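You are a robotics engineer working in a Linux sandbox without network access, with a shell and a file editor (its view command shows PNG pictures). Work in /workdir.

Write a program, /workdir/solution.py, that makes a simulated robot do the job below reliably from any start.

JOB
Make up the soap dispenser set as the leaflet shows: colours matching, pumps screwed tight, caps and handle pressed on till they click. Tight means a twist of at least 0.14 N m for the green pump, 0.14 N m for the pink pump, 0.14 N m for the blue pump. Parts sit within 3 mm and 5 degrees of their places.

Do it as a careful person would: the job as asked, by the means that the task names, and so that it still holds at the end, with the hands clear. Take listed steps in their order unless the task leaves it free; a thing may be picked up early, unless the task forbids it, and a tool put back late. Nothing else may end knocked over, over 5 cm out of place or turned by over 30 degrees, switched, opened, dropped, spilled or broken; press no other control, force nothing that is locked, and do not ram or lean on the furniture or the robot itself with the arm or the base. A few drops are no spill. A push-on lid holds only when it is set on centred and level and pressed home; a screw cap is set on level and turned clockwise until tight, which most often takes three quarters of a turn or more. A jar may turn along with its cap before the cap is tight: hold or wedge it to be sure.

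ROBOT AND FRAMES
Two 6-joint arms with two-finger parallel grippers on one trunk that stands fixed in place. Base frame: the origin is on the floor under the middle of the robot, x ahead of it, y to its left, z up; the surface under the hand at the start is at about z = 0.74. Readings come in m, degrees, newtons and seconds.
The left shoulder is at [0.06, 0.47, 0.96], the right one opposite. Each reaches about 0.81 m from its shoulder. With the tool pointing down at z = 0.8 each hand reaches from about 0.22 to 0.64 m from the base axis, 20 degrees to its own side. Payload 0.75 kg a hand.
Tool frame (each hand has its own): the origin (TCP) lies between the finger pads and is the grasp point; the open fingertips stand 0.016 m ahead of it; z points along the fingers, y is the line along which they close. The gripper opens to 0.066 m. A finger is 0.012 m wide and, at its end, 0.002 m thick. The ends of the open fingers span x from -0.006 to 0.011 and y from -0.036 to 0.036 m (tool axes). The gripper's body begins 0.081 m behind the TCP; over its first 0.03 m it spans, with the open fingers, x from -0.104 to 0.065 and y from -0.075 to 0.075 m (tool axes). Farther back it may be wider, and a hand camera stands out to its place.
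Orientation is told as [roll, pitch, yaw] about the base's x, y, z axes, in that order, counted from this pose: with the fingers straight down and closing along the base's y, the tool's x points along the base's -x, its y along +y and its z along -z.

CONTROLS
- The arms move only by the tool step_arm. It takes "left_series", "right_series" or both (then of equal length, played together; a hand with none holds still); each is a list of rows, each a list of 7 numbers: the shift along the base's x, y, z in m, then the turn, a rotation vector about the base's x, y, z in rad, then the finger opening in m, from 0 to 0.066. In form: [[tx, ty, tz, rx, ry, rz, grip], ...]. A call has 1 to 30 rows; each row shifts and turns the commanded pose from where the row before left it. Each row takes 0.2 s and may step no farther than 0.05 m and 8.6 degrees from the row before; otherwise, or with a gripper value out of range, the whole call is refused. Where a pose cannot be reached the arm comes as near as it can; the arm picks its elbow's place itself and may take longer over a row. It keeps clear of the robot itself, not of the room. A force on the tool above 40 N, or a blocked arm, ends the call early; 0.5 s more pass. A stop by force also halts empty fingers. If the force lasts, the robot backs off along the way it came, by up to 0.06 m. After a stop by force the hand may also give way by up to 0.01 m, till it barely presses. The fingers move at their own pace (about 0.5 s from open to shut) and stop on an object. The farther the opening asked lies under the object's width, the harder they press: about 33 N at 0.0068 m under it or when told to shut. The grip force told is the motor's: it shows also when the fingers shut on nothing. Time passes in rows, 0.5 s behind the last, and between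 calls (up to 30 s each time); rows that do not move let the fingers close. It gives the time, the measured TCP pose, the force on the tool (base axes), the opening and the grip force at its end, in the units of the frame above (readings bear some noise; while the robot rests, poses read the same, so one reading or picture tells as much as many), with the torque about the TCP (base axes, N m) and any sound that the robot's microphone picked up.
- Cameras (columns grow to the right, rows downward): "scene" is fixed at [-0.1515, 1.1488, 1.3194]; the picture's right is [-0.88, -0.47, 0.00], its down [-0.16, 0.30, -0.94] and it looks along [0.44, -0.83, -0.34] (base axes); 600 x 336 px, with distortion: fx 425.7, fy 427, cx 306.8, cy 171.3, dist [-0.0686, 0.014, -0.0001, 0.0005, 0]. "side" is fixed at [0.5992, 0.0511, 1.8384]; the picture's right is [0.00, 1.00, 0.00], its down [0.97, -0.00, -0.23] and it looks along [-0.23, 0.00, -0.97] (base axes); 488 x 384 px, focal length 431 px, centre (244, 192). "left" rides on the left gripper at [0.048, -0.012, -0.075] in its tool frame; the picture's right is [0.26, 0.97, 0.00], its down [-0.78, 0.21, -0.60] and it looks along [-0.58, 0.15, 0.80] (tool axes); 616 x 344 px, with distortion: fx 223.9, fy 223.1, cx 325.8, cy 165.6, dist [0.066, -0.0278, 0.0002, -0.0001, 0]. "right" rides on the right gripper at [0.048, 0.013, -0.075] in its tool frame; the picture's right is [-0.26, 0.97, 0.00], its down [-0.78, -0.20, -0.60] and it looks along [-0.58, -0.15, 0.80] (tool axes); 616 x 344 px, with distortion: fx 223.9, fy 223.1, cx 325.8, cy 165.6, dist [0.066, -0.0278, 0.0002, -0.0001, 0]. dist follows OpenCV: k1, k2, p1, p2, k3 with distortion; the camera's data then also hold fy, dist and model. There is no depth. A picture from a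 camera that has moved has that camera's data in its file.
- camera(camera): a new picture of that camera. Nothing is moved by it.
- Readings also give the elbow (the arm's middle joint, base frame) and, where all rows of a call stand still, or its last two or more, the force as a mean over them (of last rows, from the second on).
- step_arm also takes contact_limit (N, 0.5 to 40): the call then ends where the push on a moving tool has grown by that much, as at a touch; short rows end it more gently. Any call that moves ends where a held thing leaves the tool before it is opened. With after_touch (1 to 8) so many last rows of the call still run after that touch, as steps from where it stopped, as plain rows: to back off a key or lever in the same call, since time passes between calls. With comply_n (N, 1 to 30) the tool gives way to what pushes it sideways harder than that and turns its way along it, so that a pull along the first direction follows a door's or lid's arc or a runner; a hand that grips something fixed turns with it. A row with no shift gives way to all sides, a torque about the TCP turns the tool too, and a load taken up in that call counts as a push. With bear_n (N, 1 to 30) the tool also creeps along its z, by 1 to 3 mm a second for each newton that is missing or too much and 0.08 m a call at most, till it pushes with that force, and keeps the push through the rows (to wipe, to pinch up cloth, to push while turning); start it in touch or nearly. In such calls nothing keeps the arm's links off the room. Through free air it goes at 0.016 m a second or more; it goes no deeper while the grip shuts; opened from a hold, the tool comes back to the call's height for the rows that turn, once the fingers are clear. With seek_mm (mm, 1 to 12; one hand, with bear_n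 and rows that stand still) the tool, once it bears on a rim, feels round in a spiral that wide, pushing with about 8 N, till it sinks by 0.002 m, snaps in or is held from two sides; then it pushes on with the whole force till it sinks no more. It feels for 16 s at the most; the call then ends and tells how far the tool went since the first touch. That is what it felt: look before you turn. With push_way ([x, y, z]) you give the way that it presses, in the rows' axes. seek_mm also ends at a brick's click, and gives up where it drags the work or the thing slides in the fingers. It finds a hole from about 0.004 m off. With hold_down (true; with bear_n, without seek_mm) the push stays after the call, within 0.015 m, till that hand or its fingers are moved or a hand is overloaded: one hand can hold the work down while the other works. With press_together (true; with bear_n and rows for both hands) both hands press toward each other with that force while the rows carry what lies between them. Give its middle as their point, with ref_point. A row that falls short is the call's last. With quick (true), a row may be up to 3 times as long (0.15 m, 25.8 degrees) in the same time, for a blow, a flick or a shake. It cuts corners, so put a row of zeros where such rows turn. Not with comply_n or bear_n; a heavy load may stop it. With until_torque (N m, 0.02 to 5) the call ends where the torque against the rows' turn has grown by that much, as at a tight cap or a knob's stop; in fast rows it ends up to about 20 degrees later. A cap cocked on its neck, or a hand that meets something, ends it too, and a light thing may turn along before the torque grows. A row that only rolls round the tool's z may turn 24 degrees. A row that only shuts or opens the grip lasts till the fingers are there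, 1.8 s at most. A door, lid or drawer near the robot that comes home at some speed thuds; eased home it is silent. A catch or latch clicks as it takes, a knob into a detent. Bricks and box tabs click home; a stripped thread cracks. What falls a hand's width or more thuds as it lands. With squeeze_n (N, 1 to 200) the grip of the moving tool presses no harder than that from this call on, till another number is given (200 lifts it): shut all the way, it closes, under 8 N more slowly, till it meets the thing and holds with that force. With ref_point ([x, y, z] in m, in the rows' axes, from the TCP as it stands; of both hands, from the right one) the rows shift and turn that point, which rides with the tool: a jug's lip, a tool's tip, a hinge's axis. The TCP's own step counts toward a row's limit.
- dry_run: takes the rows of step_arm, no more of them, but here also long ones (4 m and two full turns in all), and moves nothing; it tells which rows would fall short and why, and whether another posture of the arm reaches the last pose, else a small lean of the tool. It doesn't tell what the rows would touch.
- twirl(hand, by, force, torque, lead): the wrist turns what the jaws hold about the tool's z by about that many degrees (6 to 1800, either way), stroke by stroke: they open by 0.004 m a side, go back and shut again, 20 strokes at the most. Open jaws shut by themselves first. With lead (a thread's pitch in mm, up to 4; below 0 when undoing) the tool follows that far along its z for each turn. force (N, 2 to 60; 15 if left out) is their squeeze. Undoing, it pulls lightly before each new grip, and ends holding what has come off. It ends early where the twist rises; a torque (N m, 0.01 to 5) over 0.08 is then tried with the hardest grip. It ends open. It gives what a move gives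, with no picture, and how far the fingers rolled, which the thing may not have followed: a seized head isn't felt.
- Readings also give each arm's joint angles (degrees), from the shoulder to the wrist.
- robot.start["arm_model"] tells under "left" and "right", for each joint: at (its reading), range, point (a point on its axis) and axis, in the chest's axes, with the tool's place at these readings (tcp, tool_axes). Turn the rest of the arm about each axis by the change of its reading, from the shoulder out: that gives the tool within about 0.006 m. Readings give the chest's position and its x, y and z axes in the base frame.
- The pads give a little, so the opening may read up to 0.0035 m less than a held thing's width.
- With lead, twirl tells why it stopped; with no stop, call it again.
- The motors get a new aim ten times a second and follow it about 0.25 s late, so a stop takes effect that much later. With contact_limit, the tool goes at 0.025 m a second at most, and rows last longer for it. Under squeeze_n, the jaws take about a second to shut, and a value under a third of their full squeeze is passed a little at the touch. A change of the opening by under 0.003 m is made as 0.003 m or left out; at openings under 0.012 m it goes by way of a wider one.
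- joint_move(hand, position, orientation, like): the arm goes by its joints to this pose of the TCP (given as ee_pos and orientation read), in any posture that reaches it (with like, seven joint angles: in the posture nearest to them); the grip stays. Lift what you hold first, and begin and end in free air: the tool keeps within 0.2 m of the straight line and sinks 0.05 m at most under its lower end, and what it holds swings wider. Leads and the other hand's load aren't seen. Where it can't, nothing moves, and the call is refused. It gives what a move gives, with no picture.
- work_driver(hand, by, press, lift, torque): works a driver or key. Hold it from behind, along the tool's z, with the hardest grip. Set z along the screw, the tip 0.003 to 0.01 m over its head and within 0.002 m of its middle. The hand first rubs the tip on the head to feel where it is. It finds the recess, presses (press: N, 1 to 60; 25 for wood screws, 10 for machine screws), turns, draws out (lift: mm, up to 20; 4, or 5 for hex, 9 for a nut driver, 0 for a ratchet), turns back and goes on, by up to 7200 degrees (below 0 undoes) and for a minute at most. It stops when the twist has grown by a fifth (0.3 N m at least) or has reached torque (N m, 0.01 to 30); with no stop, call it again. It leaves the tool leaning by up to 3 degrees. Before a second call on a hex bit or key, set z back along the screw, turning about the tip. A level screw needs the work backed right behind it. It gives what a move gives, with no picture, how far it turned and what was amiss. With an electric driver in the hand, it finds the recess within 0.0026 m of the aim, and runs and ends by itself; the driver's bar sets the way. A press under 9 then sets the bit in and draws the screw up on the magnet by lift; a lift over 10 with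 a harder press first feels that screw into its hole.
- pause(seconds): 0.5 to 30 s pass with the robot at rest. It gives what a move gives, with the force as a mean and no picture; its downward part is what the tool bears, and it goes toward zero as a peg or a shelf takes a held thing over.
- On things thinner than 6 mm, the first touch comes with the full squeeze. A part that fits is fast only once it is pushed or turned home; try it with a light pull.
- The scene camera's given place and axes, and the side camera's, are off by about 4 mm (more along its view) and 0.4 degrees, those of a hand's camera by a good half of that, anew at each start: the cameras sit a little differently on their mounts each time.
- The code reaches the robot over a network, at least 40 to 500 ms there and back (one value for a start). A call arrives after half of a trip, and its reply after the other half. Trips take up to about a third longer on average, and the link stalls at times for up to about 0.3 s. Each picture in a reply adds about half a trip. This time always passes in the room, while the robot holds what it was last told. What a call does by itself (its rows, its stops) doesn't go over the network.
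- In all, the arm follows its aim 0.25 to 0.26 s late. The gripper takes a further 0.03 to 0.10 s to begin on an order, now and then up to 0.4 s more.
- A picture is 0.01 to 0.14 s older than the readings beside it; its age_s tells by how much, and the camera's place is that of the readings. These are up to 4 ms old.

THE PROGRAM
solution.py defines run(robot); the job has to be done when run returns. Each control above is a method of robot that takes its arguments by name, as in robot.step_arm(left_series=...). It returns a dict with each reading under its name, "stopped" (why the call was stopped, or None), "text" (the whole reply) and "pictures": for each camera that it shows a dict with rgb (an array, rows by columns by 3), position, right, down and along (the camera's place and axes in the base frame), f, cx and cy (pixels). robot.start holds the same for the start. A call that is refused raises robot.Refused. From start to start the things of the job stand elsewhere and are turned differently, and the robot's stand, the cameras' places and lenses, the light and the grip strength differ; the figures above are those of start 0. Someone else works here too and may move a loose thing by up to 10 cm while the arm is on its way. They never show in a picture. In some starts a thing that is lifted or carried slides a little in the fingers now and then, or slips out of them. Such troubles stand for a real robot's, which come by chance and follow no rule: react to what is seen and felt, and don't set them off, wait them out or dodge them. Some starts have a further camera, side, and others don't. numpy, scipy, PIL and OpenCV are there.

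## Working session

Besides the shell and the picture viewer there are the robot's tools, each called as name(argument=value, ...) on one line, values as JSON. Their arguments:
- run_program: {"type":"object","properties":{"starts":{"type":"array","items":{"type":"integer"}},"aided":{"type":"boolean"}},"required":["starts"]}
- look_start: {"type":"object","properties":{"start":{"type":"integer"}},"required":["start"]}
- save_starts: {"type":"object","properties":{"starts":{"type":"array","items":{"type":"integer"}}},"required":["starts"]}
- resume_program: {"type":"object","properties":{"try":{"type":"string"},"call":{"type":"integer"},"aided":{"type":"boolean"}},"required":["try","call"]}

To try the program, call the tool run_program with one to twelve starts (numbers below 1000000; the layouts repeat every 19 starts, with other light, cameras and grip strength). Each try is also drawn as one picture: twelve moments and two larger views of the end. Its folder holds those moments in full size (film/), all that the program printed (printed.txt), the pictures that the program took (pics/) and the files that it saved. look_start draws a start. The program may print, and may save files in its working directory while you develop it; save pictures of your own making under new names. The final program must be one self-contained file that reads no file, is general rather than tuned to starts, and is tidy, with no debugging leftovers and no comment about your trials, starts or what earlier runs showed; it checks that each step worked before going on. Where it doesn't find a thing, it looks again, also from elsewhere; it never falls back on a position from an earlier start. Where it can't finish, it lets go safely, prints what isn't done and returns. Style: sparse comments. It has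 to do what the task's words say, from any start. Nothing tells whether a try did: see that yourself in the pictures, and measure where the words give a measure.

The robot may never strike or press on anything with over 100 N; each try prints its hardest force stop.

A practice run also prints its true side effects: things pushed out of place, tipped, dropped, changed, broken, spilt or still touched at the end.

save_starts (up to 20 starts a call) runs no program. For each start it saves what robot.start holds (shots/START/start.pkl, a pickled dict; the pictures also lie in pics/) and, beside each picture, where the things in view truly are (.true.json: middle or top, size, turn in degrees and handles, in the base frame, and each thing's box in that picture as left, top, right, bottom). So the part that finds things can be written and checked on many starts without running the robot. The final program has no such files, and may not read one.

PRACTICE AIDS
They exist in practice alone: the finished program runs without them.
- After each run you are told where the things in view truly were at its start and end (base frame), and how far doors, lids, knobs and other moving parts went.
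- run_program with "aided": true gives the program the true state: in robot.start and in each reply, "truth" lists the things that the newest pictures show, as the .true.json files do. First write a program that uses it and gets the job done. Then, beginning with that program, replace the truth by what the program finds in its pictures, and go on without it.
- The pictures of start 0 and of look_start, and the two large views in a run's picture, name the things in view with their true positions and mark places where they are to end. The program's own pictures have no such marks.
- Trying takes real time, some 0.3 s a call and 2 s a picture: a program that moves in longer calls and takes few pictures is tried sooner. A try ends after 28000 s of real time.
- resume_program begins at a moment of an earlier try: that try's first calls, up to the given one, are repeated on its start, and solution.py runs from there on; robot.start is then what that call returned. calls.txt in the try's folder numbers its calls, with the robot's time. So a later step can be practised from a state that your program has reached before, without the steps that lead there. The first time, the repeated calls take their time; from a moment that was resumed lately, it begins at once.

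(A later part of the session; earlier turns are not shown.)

View /workdir/m1.png

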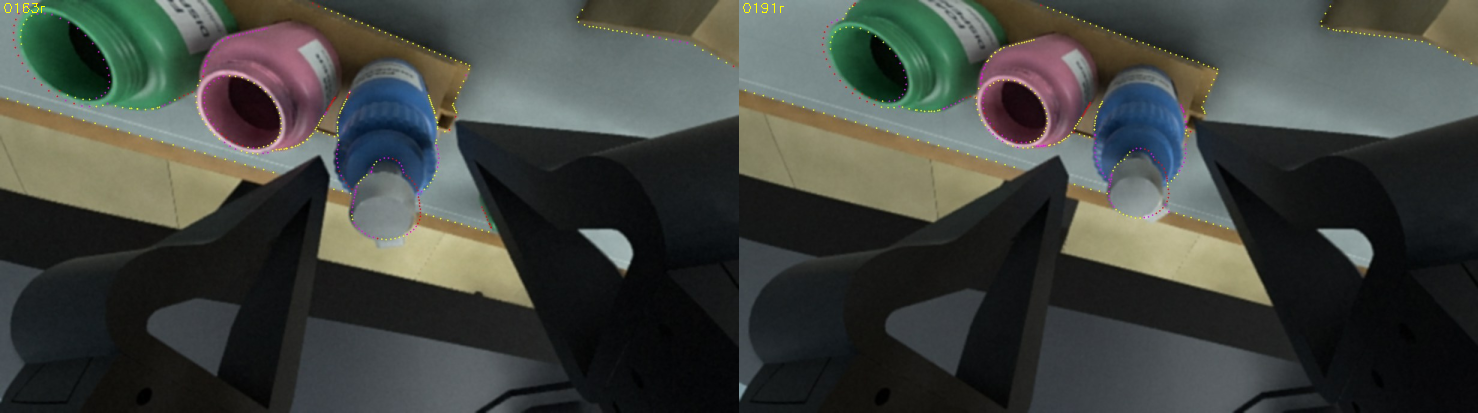

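```bash
cd /workdir && ls && wc -l dev/*.py && cat build.sh lg.sh
```

```text
build.sh
cams.pkl
dev
k0.py
lg.sh
lib.py
m1.png
m2.png
mont.py
mounts.pkl
pics
plot.py
runs
shots
solution.py
start0
t1.py
t10.py
t11.py
t12.py
t13.py
t14.py
t2.py
t3.py
t4.py
t5.py
t6.py
t7.py
t8.py
t9.py
tr.py
v0.py
viz.py
   32 dev/base0.py
   28 dev/kin0.py
  176 dev/p1_kin.py
   83 dev/p2_arm.py
   99 dev/p3_shape.py
   96 dev/p4_parts.py
  201 dev/p5_view.py
  313 dev/p6_world.py
  143 dev/p7_move.py
   31 dev/p8_dbg.py
  181 dev/p9_job.py
   13 dev/x1.py
   11 dev/x_common.py
    4 dev/xc.py
 1411 total
#!/bin/bash
# build.sh [extra file]: lib.py = dev/p*.py ; solution.py = lib.py + extra
cd /workdir; cat dev/p[0-9]*.py > lib.py; cat lib.py $1 > solution.py
#!/bin/bash
# lg.sh [run] : log without noise
d=${1:-$(ls runs | tail -1)}; grep -v -E "^search" runs/$d/log.txt | sed -E 's/ +/ /g; s/\[ /[/g' | cut -c1-${W:-170}
```

```bash
cd /workdir && cat dev/p1_kin.py dev/p2_arm.py
```

```text
"""Makes up the soap dispenser set: bottles, pumps, caps, price ticket, handle."""
import itertools

import cv2
import numpy as np
from scipy.spatial.transform import Rotation
import pickle, time, os, sys  # DBG
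np.set_printoptions(linewidth=200, suppress=True, precision=2)  # DBG
def dbg(*a): print(*a, file=open(os.environ.get('DBGLOG', 'log.txt'), 'a'))  # DBG

MM = 1e-3
DEG = np.pi / 180
EX, EY, EZ = np.eye(3)
OPEN = 0.066


class Trouble(Exception):
    """A step did not work out."""


# ---------------------------------------------------------------- poses

def rot(vector):
    return cv2.Rodrigues(np.asarray(vector, float))[0]


def rotvec(matrix):
    return Rotation.from_matrix(matrix[:3, :3]).as_rotvec()


def pose(position=(0, 0, 0), axes=None):
    T = np.eye(4)
    T[:3, 3] = position
    if axes is not None:
        T[:3, :3] = axes
    return T


def turn(axis, angle):
    return pose(axes=rot(np.asarray(axis) * angle))


def inv(T):
    return pose(-T[:3, :3].T @ T[:3, 3], T[:3, :3].T)


def apply(T, points):
    return np.asarray(points) @ T[:3, :3].T + T[:3, 3]


def nudge(T, twist):
    """Shift a pose and turn it about its own origin, both in the outer axes."""
    return pose(T[:3, 3] + twist[:3], rot(twist[3:]) @ T[:3, :3])


def between(A, B):
    """The twist that nudges A onto B."""
    return np.r_[B[:3, 3] - A[:3, 3], rotvec(B[:3, :3] @ A[:3, :3].T)]


def small(twist):
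    return pose(twist[:3], rot(twist[3:]))


def adjoint(T):
    """Carries a twist in the axes of T over to the base frame and its origin."""
    A = np.kron(np.eye(2), T[:3, :3])
    A[:3, 3:] = np.cross(T[:3, 3], T[:3, :3].T).T
    return A


def spread(shift, angle):
    """Standard deviations of a twist from millimetres and degrees."""
    return np.r_[np.ones(3) * shift * MM, np.ones(3) * angle * DEG]


def raised(T, height):
    return pose(EZ * height) @ T


def norm(v):
    return np.linalg.norm(v, axis=-1)


def unit(v):
    return v / np.maximum(norm(v), 1e-12)[..., None]


def wrap(angle):
    return (angle + np.pi) % (2 * np.pi) - np.pi


def heading(T):
    return np.arctan2(T[1, 0] - T[0, 1], T[0, 0] + T[1, 1])


def lean(T):
    return np.arccos(np.clip(T[2, 2], -1, 1))


# ---------------------------------------------------------------- arms

DOWN = np.diag([-1.0, 1.0, -1.0])
JOINTS = [0, 1, 3, 4, 5, 6]
# How far each joint trails its aim by friction, and sags; the rates are per N m of gravity torque.
LAG = np.array([0.26, 0.1, 0.2, 0.1, 0.08, 0.24]) * DEG
LAG_RATE = np.array([0, 0.105, 0.07, 0, 0, 0]) * DEG
SAG_RATE = np.array([0, 0.2, 0.13, 0.7, 1.0, 0]) * DEG
STIFFNESS = np.array([50.0, 265.0, 227.0, 45.0, 40.0, 10.0])


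def about_y(a):
    c, s = np.cos(a), np.sin(a)
    return np.array([[c, 0, s], [0, 1.0, 0], [-s, 0, c]])


def about_z(a):
    c, s = np.cos(a), np.sin(a)
    return np.array([[c, -s, 0], [s, c, 0], [0, 0, 1.0]])


class Chain:
    """Kinematics of one arm: waist, shoulder, elbow and a three-axis wrist."""

    def __init__(self, model, chest):
        points = apply(chest, model["point"])
        self.shoulder = points[1]
        self.upper = norm(points[3] - points[1])
        self.fore = norm(points[5] - points[3])
        self.hand = norm(apply(chest, model["tcp"]) - points[5])
        rise = points[3] - points[1]
        outward = unit((points[5] - points[1])[:2])
        self.crook = np.arctan2(rise[:2] @ outward, rise[2]) - model["at"][1] * DEG
        self.low, self.high = np.array(model["range"])[JOINTS].T * DEG

    def frames(self, q):
        A = about_z(q[0])
        B = A @ about_y(q[1] + q[2])
        C = B @ about_z(q[3])
        R = C @ about_y(q[4]) @ about_z(q[5])
        elbow = self.shoulder + A @ about_y(q[1] + self.crook)[:, 2] * self.upper
        wrist = elbow + B[:, 2] * self.fore
        axes = np.array([A[:, 2], A[:, 1], A[:, 1], B[:, 2], C[:, 1], R[:, 2]])
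        return pose(wrist + R[:, 2] * self.hand, R), elbow, wrist, axes

    def forward(self, q):
        return self.frames(q)[0]

    def jacobian(self, q):
        T, elbow, wrist, axes = self.frames(q)
        pivots = np.array([self.shoulder, self.shoulder, elbow, wrist, wrist, wrist])
        return np.vstack([np.cross(axes, T[:3, 3] - pivots).T, axes.T])

    def gravity(self, q):
        T, elbow, wrist, axes = self.frames(q)
        pivots = np.array([self.shoulder, self.shoulder, elbow, wrist, wrist, wrist])
        weights = [((self.shoulder + elbow) / 2, 7.8, 2), ((elbow + wrist) / 2, 7.4, 4), (wrist + 0.08 * T[:3, 2], 6.9, 6)]
        return sum((np.cross(point - pivots, -EZ * newtons) * axes).sum(1) * (np.arange(6) < joints)
                   for point, newtons, joints in weights)

    def inverse(self, T, margin=0.0):
        """Joint angles for a tool pose, or None where it is out of reach."""
        w = T[:3, 3] - T[:3, 2] * self.hand - self.shoulder
        c = (w @ w - self.upper ** 2 - self.fore ** 2) / (2 * self.upper * self.fore)
        if abs(c) > 0.995:
            return None
        bend = np.arccos(c)
        slope = np.arctan2(np.hypot(w[0], w[1]), w[2])
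        slope -= np.arctan2(self.fore * np.sin(bend), self.upper + self.fore * c)
        waist = np.arctan2(w[1], w[0])
        M = (about_z(waist) @ about_y(slope + bend)).T @ T[:3, :3]
        q = np.array([waist, slope - self.crook, bend + self.crook, np.arctan2(M[1, 2], M[0, 2]),
                      np.arccos(np.clip(M[2, 2], -1, 1)), np.arctan2(M[2, 1], -M[2, 0])])
        if (q < self.low + margin).any() or (q > self.high - margin).any():
            return None
        return q


class Link:
    """The line to the robot; keeps the newest readings."""

    def __init__(self, robot):
        self.robot = robot
        self.read = dict(robot.start)
        self.calls = 0  # DBG
        pickle.dump((0, 'start', {}, dict(robot.start)), open('trace.pkl', 'ab'))  # DBG

    def call(self, name, **arguments):
        try:
            reply = getattr(self.robot, name)(**arguments)
        except self.robot.Refused as refusal:
            raise Trouble(f"{name} was refused: {refusal}")
        self.read.update(reply)
        self.calls += 1  # DBG
        extra = [l for l in reply['text'].split('\n') if not l.startswith(('time', 'left_', 'right_', 'chest', 'left j', 'right j', 'taken'))]  # DBG
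        self.__dict__.setdefault('tr', {}).update({t['name']: t for t in reply.get('truth') or []} if name == 'camera' else {})  # DBG
        if extra: dbg('   !', self.calls, extra)  # DBG
        pickle.dump((self.calls, name, arguments, reply), open('trace.pkl', 'ab'))  # DBG
        return reply


class Arm:
    """Moves one arm through joint angles, leading each joint by its friction lag and its sag."""

    def __init__(self, link, side):
        self.link, self.side = link, side
        chest = pose(link.read["chest position"], np.array(link.read["chest axes"]).T)
        self.chain = Chain(link.read["arm_model"][side], chest)
        self.opening = OPEN
        self.lag, self.load = np.zeros(6), np.zeros(6)
        self.goal = self.q

    def reading(self, name):
        return np.array(self.link.read[f"{self.side}_{name}"], float)

    @property
    def width(self):
        return float(self.reading("width"))

    @property
    def q(self):
        q = self.reading("joint angles")[JOINTS] * DEG
        if self.side == "left":
            q[[0, 3, 5]] *= -1
        J = self.chain.jacobian(q)[:3]
        miss = self.reading("ee_pos") - self.chain.forward(q)[:3, 3]
        return q + J.T @ np.linalg.solve(J @ J.T + 1e-3 * np.eye(3), miss)

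    def aim(self, q):
        return self.chain.forward(q + self.lag + self.load - SAG_RATE * self.chain.gravity(q))

    def follow(self, path, touching=False, force=(0, 0, 0), rest=1, **options):
        """Go through the path while the push rises or falls to force.

        In free air the path starts from the readings, which takes out the last miss. In touch it
        starts from the last goal, so that a blocked hand does not press ever harder."""
        q = self.goal if touching else self.q
        aims = [self.aim(q)]
        for index, target in enumerate(path):
            share = np.clip((target - q) / (0.1 * DEG), -1, 1)
            friction = LAG + LAG_RATE * np.abs(self.chain.gravity(target))
            self.lag += share ** 2 * (np.sign(share) * friction - self.lag)
            self.load += (np.asarray(force) @ self.chain.jacobian(target)[:3] / STIFFNESS - self.load) / (len(path) - index)
            aims.append(self.aim(target))
            q = target
        self.goal, rows = q, []
        for A, B in zip(aims + aims[-1:] * rest, aims[1:] + aims[-1:] * rest):
            step = between(A, B)
            parts = int(max(norm(step[:3]) / 0.049, norm(step[3:]) / (8.5 * DEG))) + 1
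            rows += [[*map(float, step / parts), float(self.opening)]] * parts
        for first in range(0, len(rows), 30):
            if self.link.call("step_arm", **{f"{self.side}_series": rows[first:first + 30]}, **options)["stopped"]:
                self.goal, self.lag, self.load = self.q, np.zeros(6), np.zeros(6)
                return False
        return True

    def grip(self, opening, **options):
        self.opening = float(np.clip(opening, 0, OPEN))
        self.link.call("step_arm", **{f"{self.side}_series": [[0.0] * 6 + [self.opening]] * 3}, **options)
```

```bash
cd /workdir && cat dev/p3_shape.py dev/p4_parts.py dev/p5_view.py
```

```text
# ---------------------------------------------------------------- shapes (sizes given in mm)

class Box:
    def __init__(self, stuff, x, y, z, traced=True):
        self.stuff, self.traced = stuff, traced
        low, high = np.sort(np.array([x, y, z], float)).T * MM
        self.place, self.half = pose((low + high) / 2), (high - low) / 2
        self.reach = norm(self.half)

    def hit(self, eye, rays):
        rays = np.where(np.abs(rays) < 1e-9, 1e-9, rays)
        a, b = (-self.half - eye) / rays, (self.half - eye) / rays
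        enter, leave = np.minimum(a, b).max(1), np.maximum(a, b).min(1)
        return np.where((enter <= leave) & (enter > 0), enter, np.inf)

    def distance(self, points):
        d = np.abs(points) - self.half
        return norm(np.maximum(d, 0)) + np.minimum(d.max(-1), 0)

    def skin(self):
        return np.stack(np.meshgrid(*[(-1, 0, 1)] * 3), -1).reshape(-1, 3) * self.half

    def outline(self, eye, step):
        """Points and tangents of the silhouette as seen from eye."""
        points, tangents = [np.zeros((0, 3))], [np.zeros((0, 3))]
        for k in range(3):
            i, j = (k + 1) % 3, (k + 2) % 3
            count = int(2 * self.half[k] / step)
            for si, sj in ((1, 1), (1, -1), (-1, 1), (-1, -1)):
                if count and (si * eye[i] > self.half[i]) != (sj * eye[j] > self.half[j]):
                    p = np.zeros((count, 3))
                    p[:, i], p[:, j] = si, sj
                    p[:, k] = (2 * np.arange(count) + 1) / count - 1
                    points.append(p * self.half)
                    tangents.append(np.tile(np.eye(3)[k], (count, 1)))
        return np.vstack(points), np.vstack(tangents)


class Cone:
    """A cylinder or a cut cone between two points; a bare number is a height on the z axis."""

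    def __init__(self, stuff, a, b, radius, end_radius=None, traced=True):
        self.stuff, self.traced = stuff, traced
        a, b = (np.array([0, 0, p] if np.isscalar(p) else p, float) * MM for p in (a, b))
        z = unit(b - a)
        y = unit(np.cross(z, EX))
        self.place = pose((a + b) / 2, np.array([np.cross(y, z), y, z]).T)
        self.half = norm(b - a) / 2
        end_radius = radius if end_radius is None else end_radius
        self.radius = (radius + end_radius) / 2 * MM
        self.taper = (end_radius - radius) * MM / (2 * self.half)
        self.reach = np.hypot(self.half, max(radius, end_radius) * MM)

    def hit(self, eye, rays):
        r, k = self.radius + self.taper * eye[2], self.taper
        dz = np.where(np.abs(rays[:, 2]) < 1e-9, 1e-9, rays[:, 2])
        a = rays[:, 0] ** 2 + rays[:, 1] ** 2 - (k * dz) ** 2 + 1e-12
        b = rays[:, :2] @ eye[:2] - r * k * dz
        root = b * b - a * (eye[:2] @ eye[:2] - r * r)
        t = (-b - np.sqrt(np.maximum(root, 0))) / a
        best = np.where((root > 0) & (t > 0) & (np.abs(eye[2] + t * dz) <= self.half), t, np.inf)
        end = np.sign(eye[2]) * self.half
        t = (end - eye[2]) / dz
        inside = norm(eye[:2] + t[:, None] * rays[:, :2]) <= self.radius + k * end
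        return np.minimum(best, np.where(inside & (t > 0), t, np.inf))

    def distance(self, points):
        z = points[..., 2]
        side = norm(points[..., :2]) - self.radius - self.taper * np.clip(z, -self.half, self.half)
        end = np.abs(z) - self.half
        return np.hypot(np.maximum(side, 0), np.maximum(end, 0)) + np.minimum(np.maximum(side, end), 0)

    def skin(self):
        z, angle = np.meshgrid(np.linspace(-self.half, self.half, int(self.half / 0.012) + 2),
                               np.linspace(0, 2 * np.pi, 8 if self.radius > 7 * MM else 3, endpoint=False))
        r = self.radius + self.taper * z
        return np.stack([r * np.cos(angle), r * np.sin(angle), z], -1).reshape(-1, 3)

    def outline(self, eye, step):
        points, tangents = [np.zeros((0, 3))], [np.zeros((0, 3))]
        off, level = norm(eye[:2]), self.radius + self.taper * eye[2]
        count = int(2 * self.half / step + 0.5)
        if count and off > abs(level):
            z = ((2 * np.arange(count) + 1) / count - 1) * self.half
            for sign in (1, -1):
                angle = np.arctan2(eye[1], eye[0]) + sign * np.arccos(level / off)
                out = np.array([np.cos(angle), np.sin(angle), 0])
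                points.append(np.outer(self.radius + self.taper * z, out) + np.outer(z, EZ))
                tangents.append(np.tile(EZ + self.taper * out, (count, 1)))
        for sign in (1, -1):
            r = self.radius + sign * self.taper * self.half
            angle = np.linspace(0, 2 * np.pi, int(2 * np.pi * r / step) + 3, endpoint=False)
            out = np.c_[np.cos(angle), np.sin(angle), 0 * angle]
            out = out[(out @ eye > level) != (sign * eye[2] > self.half)]
            points.append(out * r + EZ * sign * self.half)
            tangents.append(np.cross(EZ, out))
        return np.vstack(points), np.vstack(tangents)


# ---------------------------------------------------------------- the set
# The board's frame lies on its surface under the carrier's middle hole, x away from the pocket.

COLOURS = ("green", "pink", "blue")
HOLE_Y = {"green": 58.0, "pink": 0.0, "blue": -58.0}
LEG_Y = 98.0
RACK_X, RACK_Y, RACK_TOP = 110.0, (-200.0, -275.0, -350.0), 88.0
TICKET_STAND, HANDLE_STAND = (150.0, 20.0), (145.0, 270.0)


def board_solids():
    solids = [Box("board", (-105, 255), (-450, 450), (-9, 0)),
              Box("wood", (80, 140), (-390, -160), (80, RACK_TOP)),
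              Box("wood", (80, 140), (-390, -380), (0, 80)),
              Box("wood", (80, 140), (-170, -160), (0, 80))]
    (tx, ty), (hx, hy) = TICKET_STAND, HANDLE_STAND
    for s in (1, -1):
        solids += [Box("wood", (tx + s * 2, tx + s * 9.5), (ty - 25, ty + 25), (0, 8)),
                   Box("wood", (hx - 13.3, hx + 13.3), (hy + s * (LEG_Y - 13.3), hy + s * (LEG_Y + 13.3)), (0, 30))]
    return solids


def surround_solids():
    """The table, and the room behind the board that the leaflet takes."""
    return [Box("none", (-300, 700), (-900, 900), (-60, -9))] + [
        Box("none", (x, 600), (-380, 380), (0, z)) for x, z in ((280, 50), (315, 110), (355, 180), (400, 280))]


def carrier_solids():
    solids = [Box("wood", (-44.8, 32.8), (-107.7, 107.7), (0.5, 6)),
              Box("wood", (-32.8, 32.8), (-90.8, 90.8), (6, 34)),
              Box("wood", (-42.5, -32), (-38, 38), (6, 20))]
    solids += [Cone("hole", (0, y, 33.9), (0, y, 34.05), 25.4) for y in HOLE_Y.values()]
    return solids + [Box("wood", (-7.1, 7.1), (s * 90, s * 105), (6, 34)) for s in (1, -1)]


def bottle_solids(colour):
    return [Cone(colour, 0.5, 3, 23, 24.7), Cone(colour, 3, 85, 24.7), Cone(colour, 85, 90, 24.7, 22.7),
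            Cone(colour, 90, 93, 22.7, 17), Cone(colour, 93, 106, 16.8), Cone("hole", 105.9, 106.05, 14)]


def pump_solids(colour):
    """The origin is in the middle of the collar's lower rim."""
    return [Cone(colour, 0, 16.8, 20.3), Cone(colour, 16.8, 24, 16, 15.4), Cone("white", 24, 40, 6),
            Cone("white", 40, 49.5, 10.5), Cone("grey", -16, 0, 11, traced=False),
            Cone("grey", -30, -16, 3, 11, traced=False), Cone("grey", -77, -30, 2.5, traced=False)]


def cap_solids(colour):
    return [Cone(colour, 0.3, 34.2, 17.8), Cone(colour, 34.2, 37, 17.8, 15)]


def ticket_solids():
    return [Box("ticket", (-1.5, 1.5), (-34.8, 34.8), (0.3, 42))]


def handle_solids():
    solids = [Cone("wood", (0, -44, 180.5), (0, 44, 180.5), 8.8)]
    for s in (1, -1):
        solids += [Cone("steel", (0, s * 44, 180.5), (0, s * 86, 180.5), 3),
                   Cone("steel", (0, s * 86, 180.5), (0, s * LEG_Y, 167), 4, traced=False),
                   Cone("steel", (0, s * LEG_Y, 0), (0, s * LEG_Y, 167), 3)]
    return solids


# The ways in which a part can rest on a flat surface, and at how many headings each is looked for.
RESTS = {"bottle": [(pose(), 1), (pose(EZ * 25 * MM, about_y(90 * DEG)), 24)],
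         "cap": [(pose(), 1), (pose(EZ * 18 * MM, about_y(90 * DEG)), 12)]}

# One finger in tool axes, y counted from the pad: three convex pieces, and three straight edges.
FINGER = [np.array(piece) * MM for piece in (
    [(8, -0.3, 15), (-0.6, -0.3, 15), (8.3, 1.7, 17.3), (-0.6, 1.7, 17), (-24.3, 6.1, -51), (-26, 7, -62),
     (-26, 27, -62), (18.4, 21.4, -31), (18.4, 4, -31), (15, 27, -62)],
    [(15 + 11.5 * np.cos(a), y, -50 + 12 * np.sin(a)) for a in np.linspace(-1.5, 1.5, 7) for y in (6, 27)],
    [(x, y, z) for x in (-24, 18.5) for y in (7, 27) for z in (-57, -76)])]
FINGER_EDGES = [((8.02, -0.26, 14.87), (-0.57, -0.34, 14.81), np.linspace(0.25, 0.75, 4)),
                ((-0.57, -0.34, 14.81), (-24.22, 6.09, -51.29), np.linspace(0.05, 0.85, 24)),
                ((8.32, 1.61, 17.31), (18.42, 21.39, -31.38), np.linspace(0.05, 0.7, 16))]
# The gripper's body, its cameras and the wrist as balls: x, y, z, radius.
PALM = np.array([(x, y, -99, 20) for x in (-22, 8) for y in range(-58, 59, 23)]
                + [(46, y, -92, 22) for y in (-16, 16)] + [(x, y, -116, 24) for x in (-84, -52) for y in (-10, 10)]
                + [(0, 0, z, 46) for z in (-135, -170, -205)]) * MM
PLINTH = Box("none", (-500, 150), (-700, 700), (0, 860))


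def finger_pieces(width):
    return [(piece + EY * width / 2) * (1, side, 1) for piece in FINGER for side in (1, -1)]


def finger_points(width):
    """Points along the fingers' four long edges."""
    a = FINGER[0]
    points = np.vstack([np.linspace(a[i], a[j], 7) for i, j in ((0, 8), (1, 4), (2, 7), (3, 6))] + [FINGER[1][::3]])
    return np.vstack([(points + EY * width / 2) * (1, side, 1) for side in (1, -1)])


# ---------------------------------------------------------------- pictures

STUFFS = ["none", "board", "hole", "white", "grey", "steel", "wood", "ticket", "green", "pink", "blue"]
STUFF = {name: index for index, name in enumerate(STUFFS)}
BOARD_TINT = np.array([0.88, 1.0, 1.05])
# hue, its tolerance (degrees) and the least saturation, with the board taken as neutral
HUES = {"wood": (32, 20, 0.3), "ticket": (25, 45, 0.6), "green": (135, 40, 0.25),
        "pink": (342, 22, 0.22), "blue": (217, 28, 0.3)}


class View:
    """One picture, with a soft mask for each colour."""

    def __init__(self, picture, tint=BOARD_TINT):
        axes = np.array([picture["right"], picture["down"], picture["along"]], float).T
        u, _, v = np.linalg.svd(axes)
        self.told = pose(picture["position"], u @ v)
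        self.focal = np.array([picture["f"], picture.get("fy", picture["f"])])
        self.centre = np.array([picture["cx"], picture["cy"]])
        self.dist = np.array(picture.get("dist", np.zeros(5)), float)
        self.raw = cv2.GaussianBlur(np.asarray(picture["rgb"], np.float32), (0, 0), 0.6)
        self.size = np.array(self.raw.shape[1::-1])
        self.widest = 1.1 * np.sum((np.maximum(self.centre, self.size - self.centre) / self.focal) ** 2)
        self.clear = np.zeros(self.raw.shape[:2], np.float32)
        self.clear[2:-2, 2:-2] = 1
        self.balance(tint)

    def balance(self, tint):
        rgb = self.raw / np.float32(tint / tint[1])
        self.rgb, self.light = rgb, rgb.mean(2)
        hue, saturation, value = cv2.split(cv2.cvtColor(cv2.GaussianBlur(rgb, (0, 0), 0.6), cv2.COLOR_RGB2HSV))
        saturation = saturation * value / (value + 6)
        self.saturation = saturation
        self.masks = {}
        for name, (middle, spread, least) in HUES.items():
            off = np.abs((hue - middle + 180) % 360 - 180)
            self.masks[name] = np.clip((spread - off) / 8 + 0.5, 0, 1) * np.clip((saturation - least) / 0.12 + 0.5, 0, 1)

    def neutral_tint(self):
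        grey = (self.saturation < 0.22) & (self.light > 0.6 * np.median(self.light[self.clear > 0])) & (self.clear > 0)
        return np.median(self.raw[grey] / self.raw[grey][:, 1:2], 0) if grey.sum() > 3000 else BOARD_TINT

    def blank(self, image, camera, points, rim=4):
        """Zero the image where the convex body with these corners appears."""
        if ((points - camera[:3, 3]) @ camera[:3, 2]).max() > 0.02:
            hull = cv2.convexHull(np.int32(np.round(self.project(camera, points))))
            cv2.fillConvexPoly(image, hull, 0)
            cv2.polylines(image, [hull], True, 0, rim)

    def project(self, camera, points):
        local = (np.asarray(points) - camera[:3, 3]) @ camera[:3, :3]
        depth = np.maximum(local[..., 2], 1e-4)
        x, y = local[..., 0] / depth, local[..., 1] / depth
        r2 = x * x + y * y
        k1, k2, p1, p2, _ = self.dist
        near = np.minimum(r2, self.widest)
        scale = 1 + k1 * near + k2 * near ** 2
        inside = r2 < self.widest
        flat = np.stack([x * scale + inside * (2 * p1 * x * y + p2 * (r2 + 2 * x * x)),
                         y * scale + inside * (2 * p2 * x * y + p1 * (r2 + 2 * y * y))], -1)
        return np.clip(flat * self.focal + self.centre, -9000, 9000)

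    def rays(self, camera, pixels):
        K = np.array([[self.focal[0], 0, self.centre[0]], [0, self.focal[1], self.centre[1]], [0, 0, 1]])
        flat = cv2.undistortPoints(np.asarray(pixels, float).reshape(-1, 1, 2), K, self.dist).reshape(-1, 2)
        return unit(np.c_[flat, np.ones(len(flat))]) @ camera[:3, :3].T


def sample(image, pixels):
    flat = np.float32(pixels).reshape(-1, 2)
    grid = np.zeros((len(flat) // 1024 + 1, 1024, 2), np.float32)
    grid.reshape(-1, 2)[:len(flat)] = flat
    values = cv2.remap(image, grid, None, cv2.INTER_LINEAR).reshape(-1, *image.shape[2:])
    return values[:len(flat)].reshape(np.shape(pixels)[:-1] + image.shape[2:])


def cast(placed, eye, rays):
    """Index and distance of the first solid on each ray; placed lists (owner, solid, pose)."""
    first, depth = np.full(len(rays), -1), np.full(len(rays), np.inf)
    for index, (_, solid, T) in enumerate(placed):
        to_middle = T[:3, 3] - eye
        outside = to_middle @ to_middle - solid.reach ** 2
        near = np.flatnonzero(rays @ to_middle > np.sqrt(outside)) if outside > 0 else np.arange(len(rays))
        if len(near):
            t = solid.hit(-to_middle @ T[:3, :3], rays[near] @ T[:3, :3])
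            closer = t < depth[near]
            first[near[closer]], depth[near[closer]] = index, t[closer]
    return first, depth


class Edges:
    """Sample points on the visible outlines, with the stuff expected on either side."""

    def __init__(self, view, camera, placed, spacing=4.0):
        eye, focal = camera[:3, 3], view.focal[0]
        points, normals, solids = [np.zeros((0, 3))], [np.zeros((0, 3))], [np.zeros(0, int)]
        for index, (_, solid, T) in enumerate(placed):
            to_middle = T[:3, 3] - eye
            if solid.traced and to_middle @ camera[:3, 2] > 0.45 * norm(to_middle) - solid.reach:
                step = spacing * max(norm(to_middle), 0.08) / focal * (2 if solid.stuff == "board" else 1)
                p, t = solid.outline(-to_middle @ T[:3, :3], step)
                p = apply(T, p)
                n = unit(np.cross(t @ T[:3, :3].T, p - eye))
                points.append(p)
                normals.append(n * np.sign(-n @ to_middle)[:, None])
                solids.append(np.full(len(p), index))
        self.point, self.normal, self.solid = np.vstack(points), np.vstack(normals), np.hstack(solids)
        self.keep(sample(view.clear, view.project(camera, self.point)) > 0.99)
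        reach = norm(self.point - eye)
        rays = (self.point - eye) / reach[:, None]
        offsets = np.array([-1.8, -0.15, 0.15, 2.5]) / focal
        first, depth = cast(placed, eye, (rays + offsets[:, None, None] * self.normal).reshape(-1, 3))
        first, depth = first.reshape(4, -1), depth.reshape(4, -1)
        stuffs = np.array([STUFF[solid.stuff] for _, solid, _ in placed] + [0])
        self.inner, self.outer = stuffs[self.solid], stuffs[first[2]]
        self.keep((stuffs[first[0]] == self.inner) & (stuffs[first[1]] == self.inner)
                  & (np.abs(depth[1] - reach) < 8 * MM) & (depth[2] > reach - 2 * MM)
                  & (self.outer != self.inner) & (stuffs[first[3]] == self.outer))

    def keep(self, which):
        for name, values in vars(self).items():
            setattr(self, name, values[which])

    def measure(self, view, camera, span):
        """Find each edge within span pixels; shift is the angle from the model to it along the normal."""
        eye = camera[:3, 3]
        reach = norm(self.point - eye)[:, None]
        pixel = view.project(camera, self.point)
        across = view.project(camera, self.point + 1e-3 * reach * self.normal) - pixel
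        along = unit(view.project(camera, self.point + 1e-3 * np.cross(self.normal, self.point - eye)) - pixel)
        self.per_pixel = 1e-3 / np.maximum(norm(across), 1e-6)
        span = np.broadcast_to(span, len(pixel))
        half = int(2 * np.max(span, initial=1)) + 6
        steps = np.arange(-half, half + 1) / 2
        line = pixel[:, None] + steps[:, None] * unit(across)[:, None]
        band = line + np.array([-1.2, 0, 1.2])[:, None, None, None] * along[:, None]
        inside, outside = slice(0, -8), slice(8, None)
        rgb = sample(view.rgb, band).mean(0)
        level = (rgb[:, inside] + rgb[:, outside]).mean(2) / 2 + 8
        change = rgb[:, 6:-2] - rgb[:, 2:-6]
        lighter = change.mean(2)
        hole = self.inner == STUFF["hole"]
        slope = np.where(hole[:, None], lighter, norm(change - 0.6 * lighter[..., None]))
        fits = np.ones_like(slope)
        plain = self.inner < STUFF["wood"]
        for name in HUES:
            for sign, rows in ((1, self.inner == STUFF[name]), (-1, plain & (self.outer == STUFF[name]))):
                if name == "wood" and sign < 0:
                    rows = rows | (self.inner == STUFF["board"])
                if rows.any():
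                    mask = sample(view.masks[name], band[:, rows]).mean(0)
                    fits[rows] = np.where(hole[rows, None], mask[:, outside], sign * (mask[:, inside] - mask[:, outside]))
        clear = sample(view.clear, line) > 0.99
        strength = slope / level
        peak = np.zeros_like(slope, bool)
        peak[:, 1:-1] = (slope[:, 1:-1] >= slope[:, :-2]) & (slope[:, 1:-1] > slope[:, 2:])
        steps = steps[4:-4]
        usable = peak & clear[:, inside] & clear[:, outside] & (fits > 0.3) & (strength > 0.07)
        usable &= np.abs(steps) <= span[:, None]
        score = usable * np.abs(strength) * fits * np.exp(-(steps / span[:, None]) ** 2)
        best = np.clip(score.argmax(1), 1, len(steps) - 2)
        rows = np.arange(len(best))
        a, b, c = (slope[rows, best + k] for k in (-1, 0, 1))
        self.found = score[rows, best] > 0
        self.shift = self.found * (steps[best] + 0.25 * (a - c) / np.minimum(a - 2 * b + c, -1e-6)) * self.per_pixel


def fit_mount(view, nominal, width):
    """The camera's true place on its gripper, from the fingers' edges in the picture."""
    points, tangents, middles = [], [], []
    for side in (1, -1):
        for a, b, shares in FINGER_EDGES:
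            a, b, middle = ((np.array(p) * MM + EY * width / 2) * (1, side, 1) for p in (a, b, (2, 6, -7)))
            points += [a + share * (b - a) for share in shares]
            tangents += [b - a] * len(shares)
            middles += [middle] * len(shares)
    points, offset, prior = np.array(points), np.zeros(6), np.diag(spread(2.3, 0.23) ** -2.0)
    rows = np.arange(len(points))
    for span in (25, 20, 12, 8, 5, 3, 3):
        camera = nudge(nominal, offset)
        pixel = view.project(camera, points)
        along = unit(view.project(camera, points + 1e-3 * np.array(tangents)) - pixel)
        across = along[:, ::-1] * (1, -1)
        across *= np.sign(((pixel - view.project(camera, middles)) * across).sum(1))[:, None]
        steps = np.arange(-2 * span - 3, 2 * span + 4) / 2
        line = pixel[:, None] + steps[:, None] * across[:, None]
        light = np.mean([sample(view.light, line + k * along[:, None]) for k in (-1.5, 0, 1.5)], 0)
        rise = light[:, 4:] - light[:, :-4]
        contrast = rise / (light[:, 4:] + light[:, :-4] + 10) * (light[:, :-4] > 1)
        best = np.clip(contrast.argmax(1), 1, rise.shape[1] - 2)
        for _ in range(3):
            best = np.minimum(best + (rise[rows, best + 1] > rise[rows, best]), rise.shape[1] - 2)
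        a, b, c = (rise[rows, best + k] for k in (-1, 0, 1))
        miss = steps[best + 2] + np.clip(0.25 * (a - c) / np.minimum(a - 2 * b + c, -1e-6), -0.5, 0.5)
        weight = (contrast[rows, best] > 0.15) / (1 + (4 * miss / span) ** 2) ** 2
        J = np.array([((view.project(nudge(nominal, offset + e * 1e-5), points) - pixel) * across).sum(1) * 1e5
                      for e in np.eye(6)])
        offset += np.linalg.solve(J * weight @ J.T + prior, J @ (weight * miss) - prior @ offset)
    return nudge(nominal, offset)
```

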